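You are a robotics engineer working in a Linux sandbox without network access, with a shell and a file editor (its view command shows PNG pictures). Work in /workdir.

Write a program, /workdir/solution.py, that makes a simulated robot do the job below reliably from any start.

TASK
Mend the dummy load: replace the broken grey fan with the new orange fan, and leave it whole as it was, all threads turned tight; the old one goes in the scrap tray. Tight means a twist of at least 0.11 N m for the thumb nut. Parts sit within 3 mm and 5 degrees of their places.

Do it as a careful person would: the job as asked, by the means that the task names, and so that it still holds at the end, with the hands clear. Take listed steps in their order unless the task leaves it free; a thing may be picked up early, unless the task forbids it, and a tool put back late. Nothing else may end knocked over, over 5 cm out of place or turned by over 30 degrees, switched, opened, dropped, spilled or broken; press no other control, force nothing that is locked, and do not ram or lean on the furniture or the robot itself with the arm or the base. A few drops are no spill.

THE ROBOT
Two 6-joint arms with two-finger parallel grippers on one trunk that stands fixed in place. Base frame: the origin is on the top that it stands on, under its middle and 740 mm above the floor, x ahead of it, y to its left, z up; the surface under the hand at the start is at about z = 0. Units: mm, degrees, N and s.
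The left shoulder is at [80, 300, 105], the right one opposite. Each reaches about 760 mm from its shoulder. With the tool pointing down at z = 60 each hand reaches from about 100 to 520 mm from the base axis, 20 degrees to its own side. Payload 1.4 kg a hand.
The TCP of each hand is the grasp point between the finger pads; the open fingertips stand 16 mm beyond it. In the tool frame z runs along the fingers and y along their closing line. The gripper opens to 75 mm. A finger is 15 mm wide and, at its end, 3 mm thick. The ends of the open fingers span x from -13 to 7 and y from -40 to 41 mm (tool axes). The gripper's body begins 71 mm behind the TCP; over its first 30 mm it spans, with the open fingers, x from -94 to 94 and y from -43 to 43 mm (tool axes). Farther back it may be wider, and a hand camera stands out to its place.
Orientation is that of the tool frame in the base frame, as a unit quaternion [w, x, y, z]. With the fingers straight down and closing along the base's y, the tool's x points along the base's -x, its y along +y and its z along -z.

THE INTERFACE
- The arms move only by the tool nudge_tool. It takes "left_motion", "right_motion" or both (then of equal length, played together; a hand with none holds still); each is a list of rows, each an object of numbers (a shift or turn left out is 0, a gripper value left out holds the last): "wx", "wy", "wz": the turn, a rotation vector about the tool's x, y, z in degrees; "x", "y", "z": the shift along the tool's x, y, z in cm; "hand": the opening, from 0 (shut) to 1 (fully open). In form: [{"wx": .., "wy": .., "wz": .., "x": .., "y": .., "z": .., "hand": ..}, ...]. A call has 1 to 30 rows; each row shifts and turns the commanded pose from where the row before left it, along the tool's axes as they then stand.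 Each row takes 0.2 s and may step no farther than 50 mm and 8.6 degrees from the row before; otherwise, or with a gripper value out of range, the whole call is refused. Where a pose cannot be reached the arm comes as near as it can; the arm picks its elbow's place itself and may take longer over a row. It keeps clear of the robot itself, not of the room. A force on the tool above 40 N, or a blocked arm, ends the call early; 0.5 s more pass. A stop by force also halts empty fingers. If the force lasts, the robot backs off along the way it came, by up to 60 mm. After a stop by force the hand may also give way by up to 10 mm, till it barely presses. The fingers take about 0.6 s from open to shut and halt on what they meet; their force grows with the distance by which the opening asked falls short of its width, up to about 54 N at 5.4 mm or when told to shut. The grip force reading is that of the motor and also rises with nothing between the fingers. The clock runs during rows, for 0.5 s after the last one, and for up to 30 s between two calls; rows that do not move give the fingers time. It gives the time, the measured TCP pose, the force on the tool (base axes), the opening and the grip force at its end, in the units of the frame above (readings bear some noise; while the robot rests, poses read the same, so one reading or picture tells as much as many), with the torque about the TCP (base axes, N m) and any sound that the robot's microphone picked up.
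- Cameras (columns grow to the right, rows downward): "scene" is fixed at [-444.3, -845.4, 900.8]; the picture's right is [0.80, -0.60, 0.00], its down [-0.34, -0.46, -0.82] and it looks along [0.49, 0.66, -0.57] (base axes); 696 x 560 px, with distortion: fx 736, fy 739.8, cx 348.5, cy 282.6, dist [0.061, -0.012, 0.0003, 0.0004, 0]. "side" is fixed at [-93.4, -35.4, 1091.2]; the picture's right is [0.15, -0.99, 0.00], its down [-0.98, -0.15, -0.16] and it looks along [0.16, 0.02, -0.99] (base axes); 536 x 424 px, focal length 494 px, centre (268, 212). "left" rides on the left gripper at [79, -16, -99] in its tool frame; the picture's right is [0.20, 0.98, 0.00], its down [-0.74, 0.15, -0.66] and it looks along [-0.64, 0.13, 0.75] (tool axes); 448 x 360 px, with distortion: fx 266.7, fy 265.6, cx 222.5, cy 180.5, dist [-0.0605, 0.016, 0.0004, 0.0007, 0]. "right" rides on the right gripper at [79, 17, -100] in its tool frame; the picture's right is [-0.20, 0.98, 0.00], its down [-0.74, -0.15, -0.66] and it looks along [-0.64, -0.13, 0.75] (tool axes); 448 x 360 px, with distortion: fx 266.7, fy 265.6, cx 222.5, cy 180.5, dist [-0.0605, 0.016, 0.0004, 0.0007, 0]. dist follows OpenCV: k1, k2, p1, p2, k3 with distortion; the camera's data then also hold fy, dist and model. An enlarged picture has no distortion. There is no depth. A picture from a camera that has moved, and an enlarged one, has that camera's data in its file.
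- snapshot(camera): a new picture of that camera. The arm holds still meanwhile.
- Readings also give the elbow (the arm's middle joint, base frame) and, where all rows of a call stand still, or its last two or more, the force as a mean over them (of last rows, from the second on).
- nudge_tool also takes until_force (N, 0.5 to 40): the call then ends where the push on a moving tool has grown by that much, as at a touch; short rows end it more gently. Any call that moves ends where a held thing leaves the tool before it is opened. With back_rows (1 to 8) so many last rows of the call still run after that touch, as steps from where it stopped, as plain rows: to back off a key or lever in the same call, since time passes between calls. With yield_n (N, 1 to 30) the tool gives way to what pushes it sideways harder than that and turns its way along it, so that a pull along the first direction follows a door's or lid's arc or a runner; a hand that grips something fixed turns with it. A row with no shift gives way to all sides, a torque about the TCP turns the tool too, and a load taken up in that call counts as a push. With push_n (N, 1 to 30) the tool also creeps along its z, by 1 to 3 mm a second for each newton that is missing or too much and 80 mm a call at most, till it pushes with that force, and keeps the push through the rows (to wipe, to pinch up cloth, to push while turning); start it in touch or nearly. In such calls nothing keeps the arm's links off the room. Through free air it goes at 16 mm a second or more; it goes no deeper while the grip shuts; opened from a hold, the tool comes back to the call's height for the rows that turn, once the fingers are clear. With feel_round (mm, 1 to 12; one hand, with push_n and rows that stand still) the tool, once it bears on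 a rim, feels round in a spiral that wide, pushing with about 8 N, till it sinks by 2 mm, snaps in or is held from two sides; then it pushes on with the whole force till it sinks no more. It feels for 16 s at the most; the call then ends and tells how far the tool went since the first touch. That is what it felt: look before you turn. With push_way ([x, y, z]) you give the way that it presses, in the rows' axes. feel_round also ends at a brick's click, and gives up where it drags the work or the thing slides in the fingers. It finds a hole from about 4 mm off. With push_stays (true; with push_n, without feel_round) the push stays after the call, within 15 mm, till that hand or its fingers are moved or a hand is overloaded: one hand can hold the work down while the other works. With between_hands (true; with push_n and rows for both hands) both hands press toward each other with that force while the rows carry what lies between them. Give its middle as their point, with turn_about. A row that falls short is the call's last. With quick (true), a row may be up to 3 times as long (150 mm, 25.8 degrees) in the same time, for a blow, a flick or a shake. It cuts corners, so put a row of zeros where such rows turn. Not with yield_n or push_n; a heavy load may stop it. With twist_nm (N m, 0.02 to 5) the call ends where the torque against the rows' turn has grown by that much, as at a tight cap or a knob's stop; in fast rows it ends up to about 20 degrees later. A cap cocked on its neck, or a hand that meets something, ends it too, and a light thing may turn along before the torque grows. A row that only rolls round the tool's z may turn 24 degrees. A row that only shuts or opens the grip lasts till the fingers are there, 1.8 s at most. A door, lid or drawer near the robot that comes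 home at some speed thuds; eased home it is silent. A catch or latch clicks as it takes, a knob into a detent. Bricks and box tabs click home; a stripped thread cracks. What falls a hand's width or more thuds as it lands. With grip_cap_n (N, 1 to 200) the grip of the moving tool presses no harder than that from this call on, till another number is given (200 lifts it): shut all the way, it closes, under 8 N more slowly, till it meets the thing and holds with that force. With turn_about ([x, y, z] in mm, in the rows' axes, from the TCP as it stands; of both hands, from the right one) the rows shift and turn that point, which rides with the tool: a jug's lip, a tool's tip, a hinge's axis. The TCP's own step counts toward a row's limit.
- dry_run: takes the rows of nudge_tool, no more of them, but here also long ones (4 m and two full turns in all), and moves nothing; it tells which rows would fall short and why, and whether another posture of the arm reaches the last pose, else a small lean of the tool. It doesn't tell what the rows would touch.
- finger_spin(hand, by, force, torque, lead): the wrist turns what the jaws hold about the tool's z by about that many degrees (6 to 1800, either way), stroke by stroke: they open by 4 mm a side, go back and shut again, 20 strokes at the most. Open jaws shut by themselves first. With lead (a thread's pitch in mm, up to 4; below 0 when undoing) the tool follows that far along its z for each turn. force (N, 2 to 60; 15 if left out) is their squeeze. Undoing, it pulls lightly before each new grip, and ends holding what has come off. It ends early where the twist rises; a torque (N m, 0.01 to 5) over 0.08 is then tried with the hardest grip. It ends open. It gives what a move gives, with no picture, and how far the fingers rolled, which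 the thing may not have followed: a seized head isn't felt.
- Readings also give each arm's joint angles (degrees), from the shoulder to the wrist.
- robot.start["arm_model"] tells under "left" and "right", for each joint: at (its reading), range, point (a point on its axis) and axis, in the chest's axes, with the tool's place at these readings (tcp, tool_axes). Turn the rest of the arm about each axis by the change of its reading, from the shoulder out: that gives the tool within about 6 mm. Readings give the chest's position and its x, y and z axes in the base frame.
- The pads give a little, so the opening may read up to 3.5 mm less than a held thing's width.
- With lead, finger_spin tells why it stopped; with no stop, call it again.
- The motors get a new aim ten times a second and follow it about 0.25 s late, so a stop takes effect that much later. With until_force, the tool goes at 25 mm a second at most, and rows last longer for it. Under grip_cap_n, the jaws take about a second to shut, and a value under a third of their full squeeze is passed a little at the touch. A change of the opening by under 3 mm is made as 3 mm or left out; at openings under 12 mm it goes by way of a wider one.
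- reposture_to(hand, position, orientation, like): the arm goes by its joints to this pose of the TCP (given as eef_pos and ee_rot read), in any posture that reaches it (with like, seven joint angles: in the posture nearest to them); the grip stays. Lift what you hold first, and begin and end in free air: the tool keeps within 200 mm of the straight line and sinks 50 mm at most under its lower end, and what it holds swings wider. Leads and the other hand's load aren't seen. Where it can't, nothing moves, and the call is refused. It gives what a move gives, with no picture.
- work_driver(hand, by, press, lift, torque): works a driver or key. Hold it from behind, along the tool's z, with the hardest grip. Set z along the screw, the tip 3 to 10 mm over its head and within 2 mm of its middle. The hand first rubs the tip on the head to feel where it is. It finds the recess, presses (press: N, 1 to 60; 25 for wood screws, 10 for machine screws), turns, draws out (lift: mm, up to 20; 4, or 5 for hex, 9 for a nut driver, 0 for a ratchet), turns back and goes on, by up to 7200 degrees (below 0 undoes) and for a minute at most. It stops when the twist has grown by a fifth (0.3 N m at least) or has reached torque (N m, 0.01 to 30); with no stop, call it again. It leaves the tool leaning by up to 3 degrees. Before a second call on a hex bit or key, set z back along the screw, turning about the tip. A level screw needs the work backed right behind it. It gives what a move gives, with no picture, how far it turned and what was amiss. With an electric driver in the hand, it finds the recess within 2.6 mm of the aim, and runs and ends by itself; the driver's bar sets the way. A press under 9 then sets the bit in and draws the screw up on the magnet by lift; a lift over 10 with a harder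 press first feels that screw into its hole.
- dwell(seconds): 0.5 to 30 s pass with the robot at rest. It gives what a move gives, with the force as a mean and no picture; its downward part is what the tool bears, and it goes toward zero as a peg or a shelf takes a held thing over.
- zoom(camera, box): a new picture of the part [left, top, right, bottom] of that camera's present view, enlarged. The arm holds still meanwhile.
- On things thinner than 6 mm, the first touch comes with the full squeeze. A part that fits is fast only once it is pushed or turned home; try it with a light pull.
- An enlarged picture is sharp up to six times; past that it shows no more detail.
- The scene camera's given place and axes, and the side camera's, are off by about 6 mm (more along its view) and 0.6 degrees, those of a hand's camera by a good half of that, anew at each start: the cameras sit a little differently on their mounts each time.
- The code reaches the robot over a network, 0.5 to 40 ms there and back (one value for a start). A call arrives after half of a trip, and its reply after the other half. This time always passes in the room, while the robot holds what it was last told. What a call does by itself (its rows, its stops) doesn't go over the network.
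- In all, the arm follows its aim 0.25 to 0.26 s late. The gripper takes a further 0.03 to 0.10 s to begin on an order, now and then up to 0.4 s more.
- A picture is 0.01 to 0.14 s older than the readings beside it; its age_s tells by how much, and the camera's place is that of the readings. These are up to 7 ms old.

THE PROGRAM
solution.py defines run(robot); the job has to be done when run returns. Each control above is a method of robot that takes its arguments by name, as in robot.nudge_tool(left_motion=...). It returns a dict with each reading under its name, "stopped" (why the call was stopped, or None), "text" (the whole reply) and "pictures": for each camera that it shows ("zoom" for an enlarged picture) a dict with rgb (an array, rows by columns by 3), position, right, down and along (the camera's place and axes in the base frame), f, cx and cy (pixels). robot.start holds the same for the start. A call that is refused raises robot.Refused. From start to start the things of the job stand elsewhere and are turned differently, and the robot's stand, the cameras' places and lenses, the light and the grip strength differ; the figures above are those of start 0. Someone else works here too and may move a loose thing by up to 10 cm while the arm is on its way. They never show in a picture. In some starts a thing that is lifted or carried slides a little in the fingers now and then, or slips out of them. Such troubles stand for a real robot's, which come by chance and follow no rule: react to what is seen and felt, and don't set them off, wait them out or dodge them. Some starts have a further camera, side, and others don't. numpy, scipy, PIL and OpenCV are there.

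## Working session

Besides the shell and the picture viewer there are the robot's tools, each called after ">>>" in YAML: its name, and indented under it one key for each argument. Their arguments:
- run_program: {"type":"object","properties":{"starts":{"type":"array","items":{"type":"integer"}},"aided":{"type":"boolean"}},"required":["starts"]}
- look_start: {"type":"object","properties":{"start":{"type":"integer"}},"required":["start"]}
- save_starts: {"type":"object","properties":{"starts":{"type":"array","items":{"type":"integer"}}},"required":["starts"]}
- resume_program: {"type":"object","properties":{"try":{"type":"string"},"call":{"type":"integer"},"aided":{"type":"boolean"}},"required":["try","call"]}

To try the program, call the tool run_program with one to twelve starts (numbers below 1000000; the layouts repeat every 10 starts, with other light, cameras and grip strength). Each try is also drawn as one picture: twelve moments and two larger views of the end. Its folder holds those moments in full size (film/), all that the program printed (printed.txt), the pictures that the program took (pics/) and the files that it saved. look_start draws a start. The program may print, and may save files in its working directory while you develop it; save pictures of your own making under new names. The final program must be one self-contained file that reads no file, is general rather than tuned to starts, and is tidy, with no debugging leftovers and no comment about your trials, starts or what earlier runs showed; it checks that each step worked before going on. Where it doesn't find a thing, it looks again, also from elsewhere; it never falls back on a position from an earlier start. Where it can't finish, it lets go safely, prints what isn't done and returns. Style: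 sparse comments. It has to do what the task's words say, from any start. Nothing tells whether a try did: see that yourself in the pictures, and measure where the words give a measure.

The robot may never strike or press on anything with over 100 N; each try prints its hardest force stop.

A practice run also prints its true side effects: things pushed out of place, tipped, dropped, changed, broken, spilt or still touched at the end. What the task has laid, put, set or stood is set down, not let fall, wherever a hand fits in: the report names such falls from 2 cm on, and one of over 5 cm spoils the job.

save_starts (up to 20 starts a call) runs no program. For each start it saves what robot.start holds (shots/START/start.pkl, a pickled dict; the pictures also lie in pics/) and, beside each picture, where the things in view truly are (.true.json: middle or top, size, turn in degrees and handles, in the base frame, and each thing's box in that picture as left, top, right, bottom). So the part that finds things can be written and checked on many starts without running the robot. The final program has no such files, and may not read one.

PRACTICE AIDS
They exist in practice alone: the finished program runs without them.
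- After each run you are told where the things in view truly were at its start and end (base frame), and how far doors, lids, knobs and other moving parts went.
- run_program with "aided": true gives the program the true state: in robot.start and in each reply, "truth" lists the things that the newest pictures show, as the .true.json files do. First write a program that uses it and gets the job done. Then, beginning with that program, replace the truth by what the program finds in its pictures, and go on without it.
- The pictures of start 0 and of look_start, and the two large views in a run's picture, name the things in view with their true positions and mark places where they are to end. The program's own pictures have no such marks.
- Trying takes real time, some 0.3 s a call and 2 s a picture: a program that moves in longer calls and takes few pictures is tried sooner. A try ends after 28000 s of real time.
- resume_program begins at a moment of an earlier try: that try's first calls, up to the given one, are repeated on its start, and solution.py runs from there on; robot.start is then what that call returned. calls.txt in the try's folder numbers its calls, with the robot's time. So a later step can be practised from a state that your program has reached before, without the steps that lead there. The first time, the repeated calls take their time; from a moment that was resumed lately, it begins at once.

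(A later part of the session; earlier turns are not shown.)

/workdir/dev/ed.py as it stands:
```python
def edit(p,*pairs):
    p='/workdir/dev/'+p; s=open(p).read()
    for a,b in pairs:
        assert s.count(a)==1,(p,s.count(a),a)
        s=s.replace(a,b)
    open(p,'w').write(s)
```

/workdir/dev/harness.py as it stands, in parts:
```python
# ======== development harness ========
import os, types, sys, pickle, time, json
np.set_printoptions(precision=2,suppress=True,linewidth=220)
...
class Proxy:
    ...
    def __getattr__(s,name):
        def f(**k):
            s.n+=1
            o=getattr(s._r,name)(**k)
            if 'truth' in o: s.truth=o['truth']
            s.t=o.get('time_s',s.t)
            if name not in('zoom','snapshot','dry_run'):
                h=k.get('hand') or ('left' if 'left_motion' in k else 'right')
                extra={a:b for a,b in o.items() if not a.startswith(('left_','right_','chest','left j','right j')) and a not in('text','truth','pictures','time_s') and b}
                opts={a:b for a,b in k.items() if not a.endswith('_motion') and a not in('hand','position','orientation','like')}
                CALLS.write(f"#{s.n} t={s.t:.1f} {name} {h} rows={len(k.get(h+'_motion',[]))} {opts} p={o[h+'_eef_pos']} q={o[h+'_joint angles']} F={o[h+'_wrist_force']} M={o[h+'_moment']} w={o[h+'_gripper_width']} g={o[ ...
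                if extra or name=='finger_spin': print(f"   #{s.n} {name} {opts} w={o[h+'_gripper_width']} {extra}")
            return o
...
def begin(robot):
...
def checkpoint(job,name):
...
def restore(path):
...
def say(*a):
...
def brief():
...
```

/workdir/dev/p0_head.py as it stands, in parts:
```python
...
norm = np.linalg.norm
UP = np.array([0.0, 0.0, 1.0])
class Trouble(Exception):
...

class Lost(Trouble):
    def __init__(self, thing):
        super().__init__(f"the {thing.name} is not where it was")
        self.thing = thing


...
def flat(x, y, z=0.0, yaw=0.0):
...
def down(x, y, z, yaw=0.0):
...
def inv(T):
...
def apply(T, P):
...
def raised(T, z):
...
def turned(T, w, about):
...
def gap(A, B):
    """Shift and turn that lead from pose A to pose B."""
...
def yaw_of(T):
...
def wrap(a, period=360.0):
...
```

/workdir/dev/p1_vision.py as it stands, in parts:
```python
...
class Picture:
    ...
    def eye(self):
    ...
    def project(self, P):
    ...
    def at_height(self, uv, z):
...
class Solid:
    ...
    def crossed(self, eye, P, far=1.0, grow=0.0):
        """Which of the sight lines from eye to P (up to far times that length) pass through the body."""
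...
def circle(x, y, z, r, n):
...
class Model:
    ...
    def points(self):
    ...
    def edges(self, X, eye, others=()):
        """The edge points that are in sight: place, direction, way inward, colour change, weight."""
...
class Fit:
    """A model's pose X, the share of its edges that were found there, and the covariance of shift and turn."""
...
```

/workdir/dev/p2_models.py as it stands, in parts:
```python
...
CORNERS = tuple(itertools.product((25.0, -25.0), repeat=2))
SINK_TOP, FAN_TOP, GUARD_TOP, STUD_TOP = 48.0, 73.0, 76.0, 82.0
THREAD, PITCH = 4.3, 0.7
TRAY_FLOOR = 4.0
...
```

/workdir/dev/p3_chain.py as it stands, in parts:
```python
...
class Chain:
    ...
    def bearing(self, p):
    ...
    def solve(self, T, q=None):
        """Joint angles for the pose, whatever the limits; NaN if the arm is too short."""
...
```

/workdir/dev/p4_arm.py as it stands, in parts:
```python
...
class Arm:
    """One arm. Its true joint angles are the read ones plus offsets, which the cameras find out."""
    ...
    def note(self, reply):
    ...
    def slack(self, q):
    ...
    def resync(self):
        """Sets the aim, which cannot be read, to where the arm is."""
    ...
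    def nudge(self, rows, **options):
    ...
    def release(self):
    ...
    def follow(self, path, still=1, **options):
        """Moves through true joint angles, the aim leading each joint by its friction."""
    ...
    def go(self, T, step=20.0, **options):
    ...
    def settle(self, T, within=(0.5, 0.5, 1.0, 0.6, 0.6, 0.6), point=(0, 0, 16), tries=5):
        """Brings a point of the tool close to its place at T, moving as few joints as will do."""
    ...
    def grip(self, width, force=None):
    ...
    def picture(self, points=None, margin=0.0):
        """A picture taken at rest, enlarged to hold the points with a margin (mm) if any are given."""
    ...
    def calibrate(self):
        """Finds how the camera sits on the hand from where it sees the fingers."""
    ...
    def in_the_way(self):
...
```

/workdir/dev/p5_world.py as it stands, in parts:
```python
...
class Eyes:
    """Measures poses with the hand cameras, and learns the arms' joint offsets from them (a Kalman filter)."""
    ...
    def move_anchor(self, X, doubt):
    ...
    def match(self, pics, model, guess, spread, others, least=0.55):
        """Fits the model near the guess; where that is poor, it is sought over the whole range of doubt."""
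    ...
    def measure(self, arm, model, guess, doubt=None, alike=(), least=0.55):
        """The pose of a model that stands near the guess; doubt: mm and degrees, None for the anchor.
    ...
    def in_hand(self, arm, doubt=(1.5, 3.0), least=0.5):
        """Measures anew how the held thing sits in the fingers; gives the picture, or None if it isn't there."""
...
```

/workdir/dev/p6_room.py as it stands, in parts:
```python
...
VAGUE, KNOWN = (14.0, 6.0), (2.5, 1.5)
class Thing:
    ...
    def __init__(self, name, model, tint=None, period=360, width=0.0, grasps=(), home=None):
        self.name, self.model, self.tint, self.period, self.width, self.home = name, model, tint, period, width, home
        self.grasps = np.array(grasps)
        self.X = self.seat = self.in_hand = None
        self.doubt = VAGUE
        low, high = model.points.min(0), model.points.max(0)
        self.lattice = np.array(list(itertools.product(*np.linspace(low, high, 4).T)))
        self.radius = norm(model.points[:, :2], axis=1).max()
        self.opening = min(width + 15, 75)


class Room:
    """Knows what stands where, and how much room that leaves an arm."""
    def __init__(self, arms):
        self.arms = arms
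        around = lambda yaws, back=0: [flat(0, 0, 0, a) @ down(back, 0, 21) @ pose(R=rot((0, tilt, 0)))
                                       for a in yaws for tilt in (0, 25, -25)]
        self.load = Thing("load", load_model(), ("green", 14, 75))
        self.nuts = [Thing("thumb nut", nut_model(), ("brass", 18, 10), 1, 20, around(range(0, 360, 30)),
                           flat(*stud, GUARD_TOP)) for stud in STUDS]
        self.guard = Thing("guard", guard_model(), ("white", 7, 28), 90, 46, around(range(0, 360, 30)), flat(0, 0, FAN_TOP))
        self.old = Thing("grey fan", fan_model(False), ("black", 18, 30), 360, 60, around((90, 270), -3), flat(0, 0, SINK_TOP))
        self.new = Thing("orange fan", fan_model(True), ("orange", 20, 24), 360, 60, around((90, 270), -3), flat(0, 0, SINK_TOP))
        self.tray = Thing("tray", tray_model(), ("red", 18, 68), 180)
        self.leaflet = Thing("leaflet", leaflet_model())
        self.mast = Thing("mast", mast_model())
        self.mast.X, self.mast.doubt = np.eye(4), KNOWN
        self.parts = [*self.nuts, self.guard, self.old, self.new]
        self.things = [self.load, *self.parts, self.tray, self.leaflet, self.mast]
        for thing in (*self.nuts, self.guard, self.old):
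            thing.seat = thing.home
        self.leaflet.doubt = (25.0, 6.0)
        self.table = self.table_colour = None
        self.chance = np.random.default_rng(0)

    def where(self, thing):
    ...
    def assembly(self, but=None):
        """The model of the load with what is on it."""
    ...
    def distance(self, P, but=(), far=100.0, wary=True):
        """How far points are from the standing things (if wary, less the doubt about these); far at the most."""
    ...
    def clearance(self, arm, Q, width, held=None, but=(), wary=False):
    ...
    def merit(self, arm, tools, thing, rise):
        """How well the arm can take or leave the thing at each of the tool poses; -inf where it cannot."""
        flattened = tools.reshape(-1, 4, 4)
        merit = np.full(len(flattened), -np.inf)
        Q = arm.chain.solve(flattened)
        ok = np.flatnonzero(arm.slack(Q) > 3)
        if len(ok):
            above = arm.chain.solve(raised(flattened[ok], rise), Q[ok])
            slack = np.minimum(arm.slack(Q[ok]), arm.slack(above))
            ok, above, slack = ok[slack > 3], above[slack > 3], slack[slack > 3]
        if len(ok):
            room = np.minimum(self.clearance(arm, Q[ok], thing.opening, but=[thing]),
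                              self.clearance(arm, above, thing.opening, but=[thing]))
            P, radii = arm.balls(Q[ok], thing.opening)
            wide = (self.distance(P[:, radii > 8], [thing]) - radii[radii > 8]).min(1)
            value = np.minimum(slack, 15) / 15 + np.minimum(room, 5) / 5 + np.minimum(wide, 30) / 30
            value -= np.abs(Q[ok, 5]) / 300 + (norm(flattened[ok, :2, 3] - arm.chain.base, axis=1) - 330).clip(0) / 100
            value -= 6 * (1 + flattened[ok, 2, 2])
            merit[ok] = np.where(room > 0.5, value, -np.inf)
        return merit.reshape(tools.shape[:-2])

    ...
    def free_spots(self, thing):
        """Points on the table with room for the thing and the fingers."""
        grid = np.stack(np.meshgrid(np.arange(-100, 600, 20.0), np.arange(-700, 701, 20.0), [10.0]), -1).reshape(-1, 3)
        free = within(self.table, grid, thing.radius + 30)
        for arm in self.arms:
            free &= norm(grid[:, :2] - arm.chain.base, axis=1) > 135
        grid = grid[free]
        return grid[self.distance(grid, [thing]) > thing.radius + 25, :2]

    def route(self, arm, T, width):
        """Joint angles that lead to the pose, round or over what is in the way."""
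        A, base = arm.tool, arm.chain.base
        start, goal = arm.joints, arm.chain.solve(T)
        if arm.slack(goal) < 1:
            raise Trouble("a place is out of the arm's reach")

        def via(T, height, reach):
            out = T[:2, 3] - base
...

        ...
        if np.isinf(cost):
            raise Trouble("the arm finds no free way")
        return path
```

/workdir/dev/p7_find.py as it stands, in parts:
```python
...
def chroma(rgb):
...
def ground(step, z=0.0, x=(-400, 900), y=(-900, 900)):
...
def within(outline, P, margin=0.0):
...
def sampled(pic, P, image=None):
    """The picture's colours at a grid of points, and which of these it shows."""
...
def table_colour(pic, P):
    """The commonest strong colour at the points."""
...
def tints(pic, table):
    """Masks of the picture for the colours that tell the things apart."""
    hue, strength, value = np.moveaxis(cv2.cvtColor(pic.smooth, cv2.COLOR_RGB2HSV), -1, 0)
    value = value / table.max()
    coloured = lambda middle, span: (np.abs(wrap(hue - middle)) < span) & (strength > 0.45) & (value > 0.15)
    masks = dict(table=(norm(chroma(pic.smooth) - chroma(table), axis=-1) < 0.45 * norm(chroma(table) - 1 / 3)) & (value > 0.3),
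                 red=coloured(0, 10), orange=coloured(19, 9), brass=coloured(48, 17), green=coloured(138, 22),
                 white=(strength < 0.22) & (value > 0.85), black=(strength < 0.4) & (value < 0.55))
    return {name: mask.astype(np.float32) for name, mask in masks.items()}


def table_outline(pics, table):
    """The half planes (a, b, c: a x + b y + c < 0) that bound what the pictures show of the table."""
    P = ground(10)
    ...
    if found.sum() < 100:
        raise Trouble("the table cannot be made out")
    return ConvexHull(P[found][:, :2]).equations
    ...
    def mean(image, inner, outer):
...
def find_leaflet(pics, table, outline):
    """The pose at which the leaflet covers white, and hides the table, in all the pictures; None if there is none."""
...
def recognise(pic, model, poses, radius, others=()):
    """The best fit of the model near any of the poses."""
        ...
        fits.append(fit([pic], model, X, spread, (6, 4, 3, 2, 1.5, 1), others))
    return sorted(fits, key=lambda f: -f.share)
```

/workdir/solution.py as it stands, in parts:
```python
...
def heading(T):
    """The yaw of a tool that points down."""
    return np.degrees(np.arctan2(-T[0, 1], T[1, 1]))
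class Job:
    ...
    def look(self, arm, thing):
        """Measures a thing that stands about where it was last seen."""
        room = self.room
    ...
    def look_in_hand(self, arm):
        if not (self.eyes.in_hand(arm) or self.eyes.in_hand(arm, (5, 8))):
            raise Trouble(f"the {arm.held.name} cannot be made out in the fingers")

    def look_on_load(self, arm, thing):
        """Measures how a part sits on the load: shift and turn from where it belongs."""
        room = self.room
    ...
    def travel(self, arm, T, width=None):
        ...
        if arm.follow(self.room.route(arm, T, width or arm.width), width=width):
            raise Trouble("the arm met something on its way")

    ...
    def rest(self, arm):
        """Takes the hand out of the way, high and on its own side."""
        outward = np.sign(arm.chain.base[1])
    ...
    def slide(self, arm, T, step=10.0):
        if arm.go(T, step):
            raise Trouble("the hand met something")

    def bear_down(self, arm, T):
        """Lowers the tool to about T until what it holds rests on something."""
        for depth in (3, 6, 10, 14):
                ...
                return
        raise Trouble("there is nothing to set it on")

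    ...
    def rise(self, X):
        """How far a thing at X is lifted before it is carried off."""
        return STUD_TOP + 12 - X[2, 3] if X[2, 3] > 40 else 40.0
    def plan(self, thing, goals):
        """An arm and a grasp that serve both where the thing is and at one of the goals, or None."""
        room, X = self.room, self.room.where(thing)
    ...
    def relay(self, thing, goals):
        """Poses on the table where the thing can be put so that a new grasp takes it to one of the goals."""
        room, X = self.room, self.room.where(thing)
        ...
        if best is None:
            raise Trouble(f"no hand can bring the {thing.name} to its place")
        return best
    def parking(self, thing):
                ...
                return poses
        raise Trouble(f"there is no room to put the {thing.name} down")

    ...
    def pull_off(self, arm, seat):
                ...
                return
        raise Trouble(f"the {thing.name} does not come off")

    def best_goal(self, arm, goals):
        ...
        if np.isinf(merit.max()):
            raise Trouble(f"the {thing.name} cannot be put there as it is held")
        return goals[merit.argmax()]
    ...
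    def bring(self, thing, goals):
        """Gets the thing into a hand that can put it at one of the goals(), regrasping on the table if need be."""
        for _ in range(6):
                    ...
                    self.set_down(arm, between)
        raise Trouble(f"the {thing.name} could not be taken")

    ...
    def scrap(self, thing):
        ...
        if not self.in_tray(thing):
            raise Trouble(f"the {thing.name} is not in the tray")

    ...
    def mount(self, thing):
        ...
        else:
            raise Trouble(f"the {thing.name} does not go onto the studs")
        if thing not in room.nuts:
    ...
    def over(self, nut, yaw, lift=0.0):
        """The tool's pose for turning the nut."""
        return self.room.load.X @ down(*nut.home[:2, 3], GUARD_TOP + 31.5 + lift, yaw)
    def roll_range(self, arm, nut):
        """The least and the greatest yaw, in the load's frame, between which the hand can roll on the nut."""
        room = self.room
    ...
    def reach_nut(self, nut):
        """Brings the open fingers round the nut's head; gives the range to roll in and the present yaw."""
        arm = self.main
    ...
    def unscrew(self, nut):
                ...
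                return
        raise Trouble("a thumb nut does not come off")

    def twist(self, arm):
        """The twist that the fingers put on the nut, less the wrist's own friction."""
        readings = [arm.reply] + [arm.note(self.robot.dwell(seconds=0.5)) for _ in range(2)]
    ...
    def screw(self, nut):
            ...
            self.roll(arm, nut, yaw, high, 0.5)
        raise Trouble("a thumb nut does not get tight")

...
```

```bash
cd /workdir; cat > dev/p8_job.py <<'E'


# ---------------------------------------------------------------- the job

def turns(x, y, z, step=30):
    return np.array([flat(x, y, z, a) for a in range(0, 360, step)])


def heading(T):
    """The yaw of a tool that points down."""
    return np.degrees(np.arctan2(-T[0, 1], T[1, 1]))


def outward(arm, bearing, reach, z, roll=0.0):
    b = np.radians(bearing)
    return down(*arm.chain.base + reach * np.array([np.cos(b), np.sin(b)]), z, bearing + roll)


class Job:
    def __init__(self, robot):
        self.robot = robot
        self.arms = [Arm(robot, side) for side in ("left", "right")]
        self.hands = {arm.side: arm for arm in self.arms}
        self.fixed = [camera for camera in robot.start["pictures"] if camera not in self.hands]
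        self.room = Room(self.arms)
        self.eyes = Eyes(self.arms)
        self.main = None
        self.loose, self.tight = [], []

    # Finding

    def survey(self):
        room = self.room
        pics = {camera: Picture(data) for camera, data in self.robot.start["pictures"].items()}
        colours = [table_colour(pic, ground(8, 0, (0, 400), (-350, 350))) for pic in pics.values()]
        colours = [colour for colour in colours if colour is not None]
        if not colours:
            raise Trouble("the table cannot be made out")
        room.table_colour = np.median(colours, 0)
        room.table = table_outline([pics[camera] for camera in self.fixed], room.table_colour)
        room.leaflet.X = find_leaflet(list(pics.values()), room.table_colour, room.table)
        for thing in (room.load, room.tray, room.new):
            self.seek(thing, pics if not any(arm.calibrated for arm in self.arms) else None)

    def photograph(self, camera, view=None, points=None):
        if camera in self.hands:
            return self.hands[camera].picture(points)
        return photograph(self.robot, camera, view, points)

    def seek(self, thing, pics=None):
        """Finds a thing anew: with the cameras as they stand, then with a hand's camera from other places."""
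        room = self.room
        last = room.where(thing)
        thing.X = thing.seat = None
        P = ground(20).reshape(-1, 3)
        P = P[within(room.table, P) & (np.min([norm(P[:, :2] - arm.chain.base, axis=1) for arm in self.arms], 0) < 600)]
        near = lambda p, radius: norm(P[:, :2] - p, axis=1) < radius
        chance = 1.0 + (0 * P[:, 0] if last is None else 30 * near(last[:2, 3], 130))
        cameras = [arm.side for arm in self.arms if last is not None and norm(gap(arm.tool, last)[:2]) < 250] + self.fixed
        for attempt in range(10):
            candidates = []
            for camera, pic in (pics or {camera: self.photograph(camera) for camera in cameras}).items():
                masks = tints(pic, room.table_colour)
                bare, seen = sampled(pic, P[:, None], masks["table"])
                chance[((bare > 0.9) & seen)[:, 0]] *= 0.05
                for other in room.standing([room.load, room.tray, room.leaflet, room.mast]) if thing in room.parts else ():
                    corners = pic.project(apply(room.where(other), other.model.points))
                    cv2.fillConvexPoly(masks[thing.tint[0]], cv2.convexHull(np.int32(corners)), 0)
                trust = 0.2 if camera in self.hands and not self.hands[camera].calibrated else 1.0
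                candidates += [(trust * score, x, y, camera, pic) for score, x, y in spots(pic, masks, thing, room.table)[:3]]
            for score, x, y, camera, pic in sorted(candidates, key=lambda c: -c[0])[:3]:
                if self.identify(thing, camera, pic, x, y):
                    return
                chance += 200 * score * near((x, y), 45) / (1 + attempt) ** 2
            pics, cameras = None, [self.go_and_see(P, chance).side] + (self.fixed if attempt % 3 == 0 else [])
        raise Trouble(f"the {thing.name} cannot be found")

    def identify(self, thing, camera, view, x, y):
        """Takes a closer look at a spot of the thing's colour, and notes the thing's pose if it is there."""
        room, arm, height = self.room, self.hands.get(camera), thing.tint[1]
        model = room.assembly() if thing is room.load else thing.model
        for floor in (0, BOARD_TOP, SINK_TOP, FAN_TOP, GUARD_TOP) if thing in room.parts else (0,):
            p = view.at_height(view.project((x, y, height)), floor + height) - height * UP
            if floor and min(abs(room.floor(thing, p + d) - floor) for d in circle(0, 0, 0, 8, 6)) > 2:
                continue
            corners = [p + d for z in (0, model.points[:, 2].max()) for d in circle(0, 0, z, thing.radius + 30, 8)]
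            pic = self.photograph(camera, view, corners)
            poses = [flat(*p, a) for a in range(0, thing.period, 6)]
            f = recognise(pic, model, poses, min(thing.radius + 10, 40), arm.in_the_way() if arm else ())
            say('identify', thing.name, camera, p, f.share, f.count, f.X[:3, 3], yaw_of(f.X))
            if f.share > 0.5 and f.count > 0.5 * len(model.edges(f.X, pic.eye)):
                X = turned(f.X, np.degrees(np.cross(f.X[:3, 2], UP)), pic.eye) if arm else f.X
                thing.X = flat(*X[:2, 3], floor, yaw_of(X))
                thing.doubt = (max(VAGUE[0], 0.06 * norm(pic.eye - p)), VAGUE[1]) if arm else VAGUE
                if thing is room.load:
                    self.eyes.move_anchor(thing.X, thing.doubt)
                    self.choose_main()
                return True
        return False

    def go_and_see(self, P, chance):
        """Takes a hand to where its camera sees the likeliest of the points."""
        room, views = self.room, []
        for arm in self.arms:
            poses = np.array([outward(arm, b, r, 155, roll) for b in range(-100, 101, 25) for r in (190, 260, 320)
                              for roll in range(-100, 101, 40)])
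            Q = arm.chain.solve(poses)
            ok = (arm.slack(Q) > 4) & within(room.table, poses[:, :3, 3], 30)
            ok[ok] = room.clearance(arm, Q[ok], arm.width, arm.held, wary=True) > 20
            for T in poses[ok]:
                x, y, z = apply(inv(T @ arm.mount), P).T
                shown = (np.abs(x) < 0.6 * z) & (y > -0.5 * z) & (y < 0.1 * z)
                gain = chance @ (shown / (1 + (z / 450) ** 4)) / (1 + norm(gap(arm.tool, T)) / 500)
                views.append((gain * (1 if within(room.table, arm.tool[:3, 3], -100) else 0.3), arm, T, shown))
        for _, arm, T, shown in sorted(views, key=lambda view: -view[0])[:5]:
            try:
                self.travel(arm, T)
            except NoWay:
                continue
            chance[shown] *= 0.3
            return arm
        raise Trouble("no hand can get to a place to look from")

    # Measuring

    def look(self, arm, thing):
        """Measures a thing that stands about where it was last seen."""
        room = self.room
        host = room.load if thing.seat is not None else thing
        alike = () if host.doubt == KNOWN else host.alike
        if host is room.load:
            x, y, yaw = self.eyes.anchor
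            X = self.eyes.measure(arm, room.assembly(), flat(x, y, 0, yaw), None, alike)
        else:
            floors = (0, room.floor(thing, thing.X[:3, 3])) if thing in room.parts else (0,)
            guess = flat(*thing.X[:2, 3], min(floors, key=lambda z: abs(z - thing.X[2, 3] + 2)), yaw_of(thing.X))
            X = self.eyes.measure(arm, thing.model, guess, thing.doubt, alike)
        if X is None:
            raise Lost(host)
        host.X, host.doubt = X, KNOWN
        return room.where(thing)

    def in_tray(self, thing):
        p = apply(inv(self.room.tray.X), self.room.where(thing)[:3, 3])
        return np.all(np.abs(p) < (45, 35, 12))

    def on_table(self, thing):
        return thing.in_hand is None and self.room.where(thing)[2, 3] < 9

    def look_in_hand(self, arm):
        if not (self.eyes.in_hand(arm) or self.eyes.in_hand(arm, (5, 8))):
            raise Trouble(f"the {arm.held.name} cannot be made out in the fingers")

    def look_on_load(self, arm, thing):
        """Measures how a part sits on the load: shift and turn from where it belongs."""
        room = self.room
        L = self.look(arm, room.load)
        guess, before = L @ thing.seat, arm.tool
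        pic = arm.picture(apply(guess, thing.model.points), 8)
        spread = np.diag(np.square([0.4, 0.4, 3, 0.7, 0.7, 1.5]))
        f = self.eyes.match([pic], thing.model, guess, spread, arm.in_the_way() + [(room.assembly(thing), L)], 0.5)
        if f.share < 0.5:
            thing.seat, thing.X = None, guess
            raise Lost(thing)
        thing.seat = inv(L) @ f.X
        return gap(thing.home, thing.seat)

    # Moving

    def travel(self, arm, T, width=None):
        if not arm.calibrated:
            self.wake(arm)
        other = self.arms[1 - self.arms.index(arm)]
        if norm(other.tool[:2, 3] - T[:2, 3]) < 330 or abs(other.tool[1, 3]) < 200:
            self.rest(other)
        if arm.follow(self.room.route(arm, T, width or arm.width), 2, width=width):
            raise Trouble("the arm met something on its way")

    def wake(self, arm):
        if arm.tool[2, 3] < 140:
            self.lift(arm, 145 - arm.tool[2, 3])
        arm.calibrate()

    def lift(self, arm, by):
        """Raises the hand by that much, or as far as it goes."""
        poses = np.array([raised(arm.tool, z) for z in np.linspace(by, 0, 8)])
        reached = arm.slack(arm.chain.solve(poses, np.tile(arm.joints, (8, 1)))) > 1
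        if reached.any():
            arm.go(poses[reached.argmax()], 12)

    def rest(self, arm):
        """Takes the hand out of the way, high and on its own side."""
        side = np.sign(arm.chain.base[1])
        poses = np.array([outward(arm, side * b, r, 160) for b in (25, 10, 40, 0) for r in (190, 240)])
        T = poses[np.argmax(self.room.clearance(arm, arm.chain.solve(poses), 75) - np.arange(len(poses)))]
        if norm(gap(arm.tool, T)[:3]) > 20:
            arm.follow(self.room.route(arm, T, arm.width))

    def slide(self, arm, T, step=10.0):
        if arm.go(T, step):
            raise Trouble("the hand met something")

    def bear_down(self, arm, T):
        """Lowers the tool to about T until what it holds rests on something."""
        for depth in (3, 6, 10, 14):
            self.slide(arm, raised(T, -depth), 4)
            if arm.tool[2, 3] > T[2, 3] - depth + 1.8:
                return
        raise Trouble("there is nothing to set it on")

    # Taking and putting

    def rise(self, X):
        """How far a thing at X is lifted before it is carried off."""
        return max(STUD_TOP + 12 - X[2, 3], 12.0) if X[2, 3] > 40 else 40.0

    def plan(self, thing, goals):
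        """An arm and a grasp that serve both where the thing is and at one of the goals, or None."""
        room, X = self.room, self.room.where(thing)
        best, most = None, -np.inf
        for arm in self.arms:
            merit = room.merit(arm, X @ thing.grasps, thing, max(self.rise(X), 35))
            ok = np.isfinite(merit)
            if ok.any():
                there = room.merit(arm, goals[:, None] @ thing.grasps[ok], thing, self.rise(goals[0]))
                merit = merit[ok] + there.max(0) + (arm is self.main)
                if merit.max() > most:
                    best, most = (arm, thing.grasps[ok][merit.argmax()]), merit.max()
        return best

    def relay(self, thing, goals):
        """Poses on the table where the thing can be put so that a new grasp takes it to one of the goals."""
        room, X = self.room, self.room.where(thing)
        first = [np.isfinite(room.merit(a, X @ thing.grasps, thing, max(self.rise(X), 35))) for a in self.arms]
        second = [np.isfinite(room.merit(a, goals[:, None] @ thing.grasps, thing, self.rise(goals[0]))).any(0)
                  for a in self.arms]
        spots = room.free_spots(thing)
        far = sum(np.min([norm(spots - a.chain.base, axis=1) for a, ok in zip(self.arms, oks) if ok.any()]
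                         + [np.full(len(spots), 999)], 0).clip(300) ** 2 for oks in (first, second))
        best, most = None, -np.inf
        for x, y in spots[np.argsort(far / 300 + norm(spots - X[:2, 3], axis=1) / 5)[:12]]:
            poses = turns(x, y, 0)
            there = [room.merit(a, poses[:, None] @ thing.grasps, thing, 40) + (a is self.main) for a in self.arms]
            leave, take = (np.max([np.where(ok, m, -np.inf).max(1) for m, ok in zip(there, oks)], 0)
                           for oks in (first, second))
            merit = leave + take
            if merit.max() > most + 0.3:
                best, most = poses[merit > merit.max() - 0.3], merit.max()
        if best is None:
            raise Trouble(f"no hand can bring the {thing.name} to its place")
        return best

    def parking(self, thing, arm):
        room, base = self.room, arm.chain.base
        spots = room.free_spots(thing)
        middle = arm.tool[:2, 3] if room.load.X is None else room.load.X[:2, 3]
        cost = norm(spots - middle, axis=1) + 2 * np.abs(norm(spots - base, axis=1) - 240).clip(60)
        # The ground between the arms stays free for handing things on.
        cost += 3 * (430 - norm(spots - base * (1, -1), axis=1)).clip(0, 70) + 3 * (130 - spots[:, 0]).clip(0)
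        cost -= 2 * room.distance(np.c_[spots, np.full(len(spots), 10)], [thing]).clip(0, thing.radius + 70)
        grasp = inv(thing.in_hand) if arm.held is thing else thing.grasps[0]
        for x, y in spots[np.argsort(cost)[:30]]:
            poses = turns(x, y, 0)
            if np.mean(room.merit(arm, poses @ grasp, thing, 40) > 1.5) > 0.3:
                return poses
        raise Trouble(f"there is no room to put the {thing.name} down")

    def take(self, arm, thing, grasp):
        room = self.room
        X = room.where(thing)
        self.travel(arm, raised(X @ grasp, max(self.rise(X), 35)), thing.opening)
        if norm(gap(X, self.look(arm, thing)) / (12, 12, 12, 20, 20, 10)) > 1:
            return
        for height in (24, 0):
            T = raised(room.where(thing) @ grasp, height)
            self.slide(arm, T)
            for _ in range(3):
                T = raised(self.look(arm, thing) @ grasp, height)
                if norm(gap(arm.tool, T) / (1.5, 1.5, 2, 2, 2, 1.5)) < 1:
                    break
                arm.settle(T, (0.8, 0.8, 1.0, 1, 1, 0.8), tries=2)
                if height:
                    break
        X, tool = room.where(thing), arm.tool
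        arm.grip(0, 40)
        if not -4.5 < arm.width - thing.width < 2:
            arm.grip(thing.opening)
            raise Lost(thing if thing.seat is None else room.load)
        arm.held, thing.in_hand = thing, inv(tool) @ X
        thing.in_hand[1, 3] = 0
        seat, thing.seat = thing.seat, None
        if seat is not None:
            self.pull_off(arm, seat)
        self.slide(arm, raised(tool, self.rise(X)), 6)
        self.look_in_hand(arm)

    def pull_off(self, arm, seat):
        thing, T = arm.held, arm.tool
        for lift in (7, 14, 21, 28):
            self.slide(arm, raised(T, lift), 4)
            self.look_in_hand(arm)
            risen = (inv(self.look(arm, self.room.load)) @ arm.tool @ thing.in_hand)[2, 3] - seat[2, 3]
            say('pull', lift, risen, arm.tool[2, 3] - T[2, 3], arm.reply[arm.side + '_wrist_force'])
            if risen > 5:
                return
        self.let_go(arm).seat = seat
        if thing in self.loose:
            self.loose.remove(thing)
        raise Trouble(f"the {thing.name} does not come off")

    def best_goal(self, arm, goals):
        thing = arm.held
        merit = self.room.merit(arm, goals @ inv(thing.in_hand), thing, self.rise(goals[0]))
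        return goals[merit.argmax()] if np.isfinite(merit.max()) else None

    def let_go(self, arm):
        arm.resync()
        thing = arm.release()
        arm.grip(thing.opening)
        return thing

    def bare(self, arm, thing, X):
        """Whether the hand's camera shows nothing but table where the thing is to stand."""
        P = np.vstack([circle(*X[:3, 3], r, 16) for r in np.linspace(3, thing.radius + 10, 4)])
        pic = arm.picture()
        table, seen = (a[:, 0] for a in sampled(pic, P[:, None], tints(pic, self.room.table_colour)["table"]))
        standing = [(t.model, self.room.where(t)) for t in self.room.standing([self.room.mast])]
        for model, Y in arm.in_the_way() + standing:
            for s in model.solids:
                seen &= ~s.crossed(apply(inv(Y), pic.eye), apply(inv(Y), P), 1.0, 4.0)
        say('bare', seen.sum(), np.sum(seen & (table < 0.5)))
        return np.sum(seen & (table < 0.5)) < 3 + 0.1 * seen.sum()

    def set_down(self, arm, goals, tray=None):
        room, thing = self.room, arm.held
        goal = self.best_goal(arm, goals)
        if goal is None:
            raise Trouble(f"the {thing.name} cannot be put there as it is held")
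        self.travel(arm, raised(goal @ inv(thing.in_hand), self.rise(goal)))
        self.look_in_hand(arm)
        if tray:
            before = tray.X
            goal = self.look(arm, tray) @ inv(before) @ goal
        elif not self.bare(arm, thing, goal):
            room.shunned.append(goal[:2, 3])
            raise Trouble("something lies in the way")
        T = goal @ inv(thing.in_hand)
        self.slide(arm, raised(T, 8))
        self.bear_down(arm, T)
        self.let_go(arm)
        self.slide(arm, raised(arm.tool, 35), 12)
        thing.doubt = KNOWN
        self.look(arm, thing)

    def holder(self, thing):
        return next((arm for arm in self.arms if arm.held is thing), None)

    def bring(self, thing, goals):
        """Gets the thing into a hand that can put it at one of the goals(), regrasping on the table if need be."""
        for _ in range(8):
            arm = self.holder(thing)
            if arm and self.best_goal(arm, goals()) is not None:
                return arm
            if arm:
                self.set_down(arm, self.parking(thing, arm))
            elif plan := self.plan(thing, goals()):
                self.take(plan[0], thing, plan[1])
            else:
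                between = self.relay(thing, goals())
                arm, grasp = self.plan(thing, between)
                self.take(arm, thing, grasp)
                if arm.held:
                    self.set_down(arm, between)
        raise Trouble(f"the {thing.name} could not be taken")

    def park(self, thing):
        if not self.on_table(thing):
            goals = self.parking(thing, self.holder(thing) or self.main)
            self.set_down(self.bring(thing, lambda: goals), goals)

    def scrap(self, thing):
        tray = self.room.tray
        places = np.vstack([turns(x, y, TRAY_FLOOR) for x, y in ((0, 0), (18, 0), (-18, 0), (0, 12), (0, -12))])
        places = np.array([X for X in places if np.all(np.abs(apply(X, thing.lattice)[:, :2]) < (60, 50))])
        if self.holder(thing) or not self.in_tray(thing):
            arm = self.bring(thing, lambda: tray.X @ places)
            self.set_down(arm, tray.X @ places, tray)
        if not self.in_tray(thing):
            raise Trouble(f"the {thing.name} is not in the tray")

    # The studs

    def mount(self, thing):
        room = self.room
        places = thing.home @ (turns(0, 0, 0) if thing in room.nuts else np.eye(4)[None])
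        arm = self.bring(thing, lambda: room.load.X @ places)
        place = inv(room.load.X) @ self.best_goal(arm, room.load.X @ places)
        entry = STUD_TOP - place[2, 3]
        at = lambda height: room.load.X @ raised(place, height) @ inv(thing.in_hand)
        off = lambda: gap(place, inv(self.look(arm, room.load)) @ arm.tool @ thing.in_hand)
        self.travel(arm, at(entry + 14))
        self.look_in_hand(arm)
        e = off()
        say('hover', e)
        self.slide(arm, at(entry + 5))
        for attempt in range(5):
            e = off()
            say('at 5', e)
            for _ in range(4):
                arm.settle(at(entry + 2.5), point=thing.in_hand[:3, 3], tries=3)
                e = off()
                say('aligned', e)
                if norm(e[:2]) < 0.7 and abs(e[5]) < 0.8:
                    break
            self.slide(arm, at(entry - 4), 2)
            self.look_in_hand(arm)
            e = off()
            say('lowered', e, entry, arm.reply[arm.side + '_wrist_force'], brief())
            if e[2] < entry - 1.0:
                break
            self.slide(arm, at(entry + 4))
        else:
            raise Trouble(f"the {thing.name} does not go onto the studs")
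        if thing not in room.nuts:
            self.slide(arm, at(-3), 5)
            self.look_in_hand(arm)
            e = off()
            say('down', e, arm.reply[arm.side + '_wrist_force'], brief())
        if thing is room.new:
            for force in (8, 15, 25):
                arm.nudge([{"x": 0.0}] * 10, push_n=force, push_way=(-arm.tool[2, :3]).tolist())
                self.look_in_hand(arm)
                e = off()
                say('pushed', force, e, arm.reply[arm.side + '_wrist_force'], brief())
                if e[2] < 0.7:
                    break
        self.let_go(arm)
        thing.seat = raised(place, max((inv(room.load.X) @ thing.X)[2, 3] - place[2, 3], 0))
        self.slide(arm, raised(arm.tool, 12 if thing in room.nuts else 25), 8)
        e = self.look_on_load(arm, thing)
        say('mounted', e, brief())

    def over(self, nut, yaw, lift=0.0):
        """The tool's pose for turning the nut."""
        return self.room.load.X @ down(*nut.home[:2, 3], GUARD_TOP + 31.5 + lift, yaw)

    def roll_range(self, arm, nut):
        """The least and the greatest yaw, in the load's frame, between which the hand can roll on the nut."""
        room = self.room
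        middle = arm.chain.bearing((room.load.X @ nut.home)[:3, 3]) - yaw_of(room.load.X)
        yaws = middle + np.arange(-128, 129, 4)
        Q = arm.chain.solve(np.array([self.over(nut, yaw) for yaw in yaws]))
        ok = arm.slack(Q) > 3
        ok[ok] = room.clearance(arm, Q[ok], nut.opening, but=[room.load, *room.parts]) > 15
        runs = [list(run) for good, run in itertools.groupby(range(len(ok)), ok.__getitem__) if good]
        run = max(runs, key=len, default=[0])
        return yaws[run[0]], yaws[run[-1]]

    def roll(self, arm, nut, start, end, lift=0.0, step=22.0, **options):
        yaws = np.linspace(start, end, int(abs(end - start) / step) + 2)[1:]
        path = arm.chain.solve(np.array([self.over(nut, yaw, lift) for yaw in yaws]))
        return arm.follow(path, **options, **({"quick": True} if step > 8 else {}))

    def reach_nut(self, nut):
        """Brings the open fingers round the nut's head; gives the range to roll in and the present yaw."""
        arm = self.main
        yaw = np.mean(self.roll_range(arm, nut))
        if norm(gap(arm.tool, self.over(nut, yaw))[:2]) > 5 or arm.tool[2, 3] > 125 or arm.tool[2, 2] > -0.99:
            for height in (28, 17):
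                for _ in range(3):
                    T = self.over(nut, yaw, height)
                    self.travel(arm, T, nut.opening) if height == 28 else self.slide(arm, T)
                    self.look(arm, nut)
                    if norm(gap(T, self.over(nut, yaw, height))[:2]) < 20:
                        break
                    yaw = np.mean(self.roll_range(arm, nut))
        else:
            yaw += wrap(heading(arm.tool) - yaw_of(self.room.load.X) - yaw)
        self.slide(arm, self.over(nut, yaw))
        low, high = self.roll_range(arm, nut)
        return low, high, yaw + 360 * round(((low + high) / 2 - yaw) / 360)

    def unscrew(self, nut):
        arm = self.main
        low, high, yaw = self.reach_nut(nut)
        for stroke in range(40):
            check = stroke % 3 == 0 or nut.seat[2, 3] > GUARD_TOP + THREAD - 1
            self.roll(arm, nut, yaw, low, 0.5, still=3 if check else 1)
            if check:
                e = self.look_on_load(arm, nut)
                say('nut', stroke, e, gap(arm.tool, self.over(nut, low)))
            off = nut.seat[2, 3] > GUARD_TOP + THREAD - 0.45
            arm.grip(0, 25 if stroke else 45)
            self.roll(arm, nut, low, high, 0.5)
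            arm.grip(nut.opening)
            yaw = high
            nut.seat = raised(nut.home, min(nut.seat[2, 3] - GUARD_TOP + PITCH * (high - low) / 360, THREAD))
            if off:
                return
        raise Trouble("a thumb nut does not come off")

    def twist(self, arm):
        """The twist that the fingers put on the nut, less the wrist's own friction."""
        readings = [arm.reply] + [arm.note(self.robot.dwell(seconds=0.5)) for _ in range(2)]
        return np.mean([r[arm.side + "_moment"][2] for r in readings]) - 0.06

    def screw(self, nut):
        arm = self.main
        low, high, yaw = self.reach_nut(nut)
        for stroke in range(40):
            check = stroke % 3 == 0 or nut.seat[2, 3] < GUARD_TOP + 1
            self.roll(arm, nut, yaw, high, 0.5, still=3 if check else 1)
            if check:
                e = self.look_on_load(arm, nut)
                say('nut', stroke, e, gap(arm.tool, self.over(nut, high)))
            if nut.seat[2, 3] < GUARD_TOP + 0.45:
                break
            arm.grip(0, 10)
            self.roll(arm, nut, high, low, -1.5)
            arm.grip(nut.opening)
            yaw = low
            nut.seat = raised(nut.home, max(nut.seat[2, 3] - GUARD_TOP - PITCH * (high - low) / 360, 0))
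        for stroke in range(4):
            arm.grip(0, 200)
            stopped = self.roll(arm, nut, high, low + 40, 0, 6, twist_nm=0.12)
            yaw = low + (heading(arm.tool) - yaw_of(self.room.load.X) - low + 60) % 360 - 60
            twist = 0
            while stopped and twist < 0.2 and yaw > low + 4:
                self.roll(arm, nut, yaw, yaw - 4, 0, 3)
                yaw -= 4
                twist = self.twist(arm)
                say('twist', yaw - low, twist, (arm.aim - arm.q)[5])
            arm.resync()
            arm.grip(nut.opening)
            if twist >= 0.2:
                e = self.look_on_load(arm, nut)
                say('tight', e)
                self.slide(arm, raised(arm.tool, 25), 12)
                return
            self.roll(arm, nut, yaw, high, 0.5)
        raise Trouble("a thumb nut does not get tight")

    def choose_main(self):
        spans = [min(np.ptp(self.roll_range(arm, nut)) for nut in self.room.nuts)
                 - norm(self.room.load.X[:2, 3] - arm.chain.base) / 5 for arm in self.arms]
        self.main = self.arms[int(np.argmax(spans))]

    # The steps

    def take_off(self, nut):
        if nut not in self.loose:
            self.unscrew(nut)
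            self.loose.append(nut)
        self.park(nut)

    def put_on(self, thing):
        if thing.seat is None:
            self.mount(thing)
        if thing in self.room.nuts:
            self.screw(thing)

    def steps(self):
        room = self.room
        return [*((f"take off thumb nut {i + 1}", self.take_off, nut) for i, nut in enumerate(room.nuts)),
                ("take off the guard", self.park, room.guard),
                ("put the grey fan in the tray", self.scrap, room.old),
                ("fit the orange fan", self.put_on, room.new),
                ("fit the guard", self.put_on, room.guard),
                *((f"fit and tighten thumb nut {i + 1}", self.put_on, nut) for i, nut in enumerate(room.nuts))]

    def back_off(self):
        for arm in self.arms:
            if arm.calibrated and arm.tool[2, 3] < 135:
                if not arm.held and 10 < arm.width < 65:
                    arm.grip(arm.width + 10)
                self.lift(arm, min(35, 140 - arm.tool[2, 3]))

    def recover(self, thing):
        room, arm = self.room, self.main
        if thing.home is not None and thing.X is not None and room.load.X is not None:
            if norm(gap(room.load.X @ thing.home, thing.X)[:2]) < 12:
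                arm = min(self.arms, key=lambda a: norm(gap(a.tool, thing.X)[:3]))
                thing.seat = raised(thing.home, THREAD * (thing in self.loose))
                try:
                    self.look_on_load(arm, thing)
                    return
                except Lost as lost:
                    if lost.thing is room.load:
                        thing.seat = None
        self.seek(thing)

    def insist(self, step, thing):
        lost = None
        for attempt in range(7):
            try:
                if attempt:
                    self.back_off()
                if lost:
                    self.recover(lost)
                    lost = None
                return step(thing)
            except (Trouble, self.robot.Refused) as trouble:
                say('TROUBLE', repr(trouble), traceback.format_exc(limit=-3), brief())
                if attempt == 6:
                    raise
                lost = getattr(trouble, "thing", lost)
E
python3 - <<'E'
import sys; sys.path.insert(0,'/workdir/dev')
from ed import edit
edit('p0_head.py',('''class Lost(Trouble):''','''class NoWay(Trouble):
    pass


class Lost(Trouble):'''))
edit('p2_models.py',("SINK_TOP, FAN_TOP, GUARD_TOP, STUD_TOP = 48.0,","BOARD_TOP, SINK_TOP, FAN_TOP, GUARD_TOP, STUD_TOP = 13.5, 48.0,"))
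edit('p6_room.py',('''            raise Trouble("a place is out of the arm's reach")''','''            raise NoWay("a place is out of the arm's reach")'''),
('''raise Trouble("the arm finds no free way")''','''raise NoWay("the arm finds no free way")'''),
('''        self.doubt = VAGUE
''','''        self.doubt, self.alike = VAGUE, ()
'''),
('''        self.leaflet.doubt = (25.0, 6.0)
''','''        self.leaflet.doubt = (25.0, 6.0)
        self.load.alike, self.old.alike, self.new.alike = (180,), (90, 180, 270), (90, 180, 270)
        self.shunned = []
'''),
('''        for arm in self.arms:
            free &= norm(grid[:, :2] - arm.chain.base, axis=1) > 135
''','''        for arm in self.arms:
            free &= norm(grid[:, :2] - arm.chain.base, axis=1) > 135
        for p in self.shunned:
            free &= norm(grid[:, :2] - p, axis=1) > 80
'''))
edit('p7_find.py',('''    return sorted(fits, key=lambda f: -f.share)''','''    return max(fits, key=lambda f: f.share, default=Fit(poses[0]))'''),
('''    hue, strength, value =''','''    like = lambda colour: norm(chroma(pic.smooth) - chroma(colour), axis=-1) < 0.45 * norm(chroma(colour) - 1 / 3)
    if like(table).mean() > 0.03:
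        table = np.median(pic.smooth[like(table)], 0)
    hue, strength, value ='''),
('''table=(norm(chroma(pic.smooth) - chroma(table), axis=-1) < 0.45 * norm(chroma(table) - 1 / 3)) & (value > 0.3),
                 red=coloured(0, 10), orange=coloured(19, 9), brass=coloured(48, 17), green=coloured(138, 22),
                 white=''','''table=like(table) & (value > 0.2), red=coloured(0, 10), orange=coloured(19, 9),
                 brass=coloured(48, 17), green=coloured(138, 22),
                 white='''))
E
cat > dev/x7.py <<'E'
def run(robot,resume=None,first=0):
    W=time.time(); robot=begin(robot)
    if resume: j=restore(resume)
    else:
        j=Job(robot); j.survey(); say('survey',[(t.name,t.X[:2,3].round(),round(yaw_of(t.X))) for t in j.room.things if t.X is not None],j.main.side,brief())
    for i,(name,f,thing) in enumerate(j.steps()):
        if i<first: continue
        try: j.insist(f,thing)
        except Exception as e:
            traceback.print_exc(limit=-4,file=sys.stdout); j.main.picture(); say(brief()); return
        say('done',i,name,f'wall {time.time()-W:.0f} cpu {time.process_time():.0f}',brief()); checkpoint(j,str(i))
    for arm in j.arms:
        if arm.calibrated: j.rest(arm)
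E
sed -i 's/^import os, types, sys, pickle, time, json$/import os, types, sys, pickle, time, json, traceback/' dev/harness.py; dev/build dev/x7.py; cat dev/plan.py
```

```text
VERB='-v' in sys.argv
def say(*a): pass
class R:
    def __init__(s,st): s.start=st
LOG=[]
def tele(self,path,still=1,width=None,**o):
    self.q=np.array(path[-1])-self.offset; self.aim=self.q
    if self.slack(np.array(path)).min()<1: LOG.append('SLACK %.0f'%self.slack(np.array(path)).min())
    if width is not None: self.width=width
    return 'x' if 'twist_nm' in o else None
Arm.follow=tele; Arm.resync=lambda s:None; Arm.nudge=lambda s,*a,**k:None
def _set(s,T,*a,**k): s.go(T); return True
Arm.settle=_set
def _cal(s): s.calibrated=True; return 1
Arm.calibrate=_cal
Eyes.measure=lambda s,arm,model,guess,*a,**k:guess
Eyes.in_hand=lambda s,*a,**k:True
class PJ(Job):
    def take(s,arm,thing,grasp):
        def g(w,f=None): arm.width=w or thing.width
        arm.grip=g; LOG.append(f'{arm.side[0]}:{thing.name[:5]}'); Job.take(s,arm,thing,grasp)
    def bear_down(s,arm,T): s.slide(arm,T); LOG.append('@%d,%d'%(T[0,3],T[1,3]))
    def look_on_load(s,arm,thing): return gap(thing.home,thing.seat)
    def twist(s,arm): return 1
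    def travel(s,arm,T,width=None):
        Job.travel(s,arm,T,width)
_route=Room.route
def route(s,arm,T,width):
    try: p=_route(s,arm,T,width)
    except Trouble:
        def who(q):
            P,rad=arm.balls(q[None],max(width,arm.width),arm.held)
            d={t.name:(s.distance(P,[u for u in s.things if u is not t])-rad)[0] for t in s.standing()}
            k=min(d,key=lambda k:d[k].min()); return f'{k} {d[k].min():.0f} ball {d[k].argmin()} all {s.clearance(arm,q[None],width,arm.held,wary=True)[0]:.0f} q {q.round()}'
        LOG.append(f'\n   from {arm.tool[:3,3].round()} [{who(arm.joints)}]\n   to {T[:3,3].round()} [{who(arm.chain.solve(T))}]\n'); raise
    c=s.clearance(arm,p,max(width,arm.width),arm.held,wary=True)
    if c.min()<8: LOG.append(f'(c{c.min():.0f})')
    return p
Room.route=route
def setup(n,rng=None):
    st=start_of(n); j=PJ(R(st)); r=j.room
    for a in j.arms:
        def g(w,f=None,a=a): a.width=w or 20
        a.grip=g
    for t,name in((r.load,'dummy load'),(r.new,'new orange fan'),(r.tray,'scrap tray'),(r.leaflet,'fan leaflet')):
        t.X=true_pose(st,name) if any(x['name']==name for x in st['truth']) else flat(-180,20,0,90)
    r.table=table_outline([Picture(st['pictures']['scene'])],r.load.X[:2,3])
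    if rng is not None:
        for t in (r.load,r.new,r.tray):
            X0=t.X
            for _ in range(200):
                t.X=flat(*(X0[:2,3]+rng.uniform(-70,70,2)),0,rng.uniform(0,360)); P=apply(t.X,t.lattice)
                if r.distance(P,[t]).min()>10 and (P[:,:2]@r.table[:,:2].T+r.table[:,2]).max()<0 and min(norm(P[:,:2]-a.chain.base,axis=1).min() for a in j.arms)>100: break
            else: t.X=X0
    j.eyes.move_anchor(r.load.X,VAGUE); return j
if __name__=='__main__':
  import traceback
  seeds=[int(a) for a in sys.argv[1:] if a.isdigit()] or [0]
  for seed in seeds:
   for n in range(10):
    j=setup(n,np.random.default_rng(seed*100+n) if seed else None); LOG.clear(); t=time.time()
    try:
        j.choose_main(); LOG.append(f'main={j.main.side[0]} {[int(np.ptp(j.roll_range(j.main,u))) for u in j.room.nuts]}')
        for f,thing in j.steps(): f(thing)
    except Trouble as e:
        LOG.append(f'FAIL {f.__name__} {e} load {j.room.load.X[:2,3]} new {j.room.new.X[:2,3]} tray {j.room.tray.X[:2,3]}')
        if VERB: traceback.print_exc()
    print(seed,n,f'{time.time()-t:.0f}s',' '.join(LOG))
```

```bash
cd /workdir; python3 - <<'E'
import sys; sys.path.insert(0,'/workdir/dev')
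from ed import edit
edit('plan.py',("def say(*a): pass\n","def say(*a): pass\ndef brief(): pass\n"),
("    def twist(s,arm): return 1\n","    def twist(s,arm): return 1\n    def bare(s,*a): return True\n"),
("r.table=table_outline([Picture(st['pictures']['scene'])],r.load.X[:2,3])","r.table=table_outline([Picture(st['pictures'][k]) for k in('scene','side')],np.array([70.,110,110]))"),
("for f,thing in j.steps(): f(thing)","for name,f,thing in j.steps(): f(thing)"),
("LOG.append(f'{arm.side[0]}:{thing.name[:5]}')","LOG.append(f'{arm.side[0]}:{thing.name[:5]}'+('/' if grasp[2,2]>-.99 else ''))"),
("    def __init__(s,st): s.start=st","    def __init__(s,st): s.start=st\n    Refused=KeyError"))
E
(dev/mk dev/plan.py 0 > /tmp/a.txt 2>&1 &  dev/mk dev/plan.py 1 > /tmp/b.txt 2>&1; wait); cat /tmp/a.txt /tmp/b.txt | cut -c1-330
```

```text
0 0 2s main=l [240, 248] (c-4) l:thumb (c8) @279,100 l:thumb @279,179 l:guard @379,379 l:grey  (c4) @216,356 r:orang (c4) l:guard l:thumb (c8) l:thumb/ (c8)
0 1 3s main=l [240, 248] l:thumb @259,160 l:thumb @279,100 l:guard @139,479 l:grey  (c4) @244,325 r:orang l:guard l:thumb (c8) l:thumb (c8)
0 2 2s main=l [240, 240] l:thumb @279,119 l:thumb @219,140 l:guard @99,160 r:grey  (c5) @274,-205 l:orang l:guard l:thumb (c8) l:thumb (c8)
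0 3 3s main=l [240, 248] l:thumb @219,220 l:thumb @240,280 l:guard @279,99 l:grey  (c5) @437,552 l:orang @162,61 l:orang l:guard l:thumb (c8) l:thumb/
0 4 2s main=l [248, 240] l:thumb @260,459 l:thumb @319,439 l:guard @179,180 l:grey  (c4) @434,501 l:orang l:guard l:thumb (c8) l:thumb (c8)
0 5 3s main=l [240, 240] l:thumb @219,379 l:thumb @239,319 l:guard @299,479 l:grey  (c4) @483,502 l:orang (c-3) @197,118 l:orang l:guard l:thumb (c8) l:thumb (c8)
0 6 2s main=r [240, 240] r:thumb @259,-120 r:thumb @219,-200 r:guard @139,-180 l:grey  (c5) @253,261 r:orang r:guard r:thumb (c8) r:thumb (c8)
0 7 3s main=l [240, 248] l:thumb @219,379 l:thumb @220,120 l:guard @199,299 l:grey  (c4) @363,488 l:orang/ l:guard l:thumb (c8) l:thumb (c8)
0 8 3s main=r [248, 248] (c-13) r:thumb @280,-80 r:thumb @240,-280 r:guard @340,-340 r:grey  (c7) @175,166 r:orang r:guard r:thumb (c8) r:thumb (c8)
0 9 4s main=l [248, 248] (c-19) l:thumb @239,200 l:thumb @280,99 l:guard @380,359 l:grey  (c4) @216,390 l:orang l:guard l:thumb (c8) l:thumb (c8)
1 0 5s main=l [240, 248] (c-4) l:thumb (c8) @279,100 l:thumb @240,259 l:guard @119,519 l:grey  (c4) @258,400 r:orang (c6) @22,-160 r:orang l:guard l:thumb (c8) l:thumb/ (c8)
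1 1 3s main=l [240, 248] l:thumb (c8) @259,140 l:thumb @180,439 l:guard @259,439 l:grey  (c4) @250,285 r:orang/ @99,-102 l:orang l:guard l:thumb (c8) l:thumb (c8)
1 2 3s main=l [240, 240] l:thumb @279,119 l:thumb (c7) @219,160 l:guard @99,160 r:grey  (c4) @238,-229 l:orang l:guard l:thumb (c8) l:thumb (c8)
1 3 3s main=l [240, 248] l:thumb @219,220 l:thumb @299,459 l:guard @280,100 l:grey  @423,603 l:orang/ (c3) @177,38 l:orang l:guard l:thumb (c8) l:thumb/
1 4 2s main=l [248, 240] l:thumb @260,459 l:thumb @319,439 l:guard @199,180 l:grey  (c4) @470,456 l:orang/ l:guard l:thumb (c8) l:thumb (c8)
1 5 2s main=l [240, 240] l:thumb @219,379 l:thumb @239,319 l:guard @299,479 l:grey  (c7) @465,485 l:orang l:guard l:thumb (c8) l:thumb (c8)
1 6 2s main=r [240, 240] r:thumb @259,-120 r:thumb @219,-159 r:guard @140,-180 l:grey  (c8) @259,251 r:orang r:guard r:thumb (c8) r:thumb (c8)
1 7 2s main=l [240, 248] l:thumb @219,379 l:thumb @220,120 l:guard @279,439 l:grey  (c4) @408,471 l:orang/ l:guard l:thumb (c8) l:thumb (c8)
1 8 3s main=r [248, 248] (c-13) r:thumb @280,-80 r:thumb @240,-280 r:guard @340,-340 r:grey  (c4) @131,131 r:orang r:guard r:thumb (c8) r:thumb (c8)
1 9 3s main=l [248, 248] (c-19) l:thumb @239,200 l:thumb @280,99 l:guard @99,480 l:grey  (c4) @252,451 l:orang l:guard l:thumb (c8) l:thumb (c8)
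```

```bash
cd /workdir; sed -i 's/value -= 6 \* (1 + flattened/value -= 16 * (1 + flattened/' dev/p6_room.py; dev/mk dev/plan.py 0 2>&1 | grep -o "[a-z:]*/" | wc -l; dev/build dev/x7.py
```

```text
3
```

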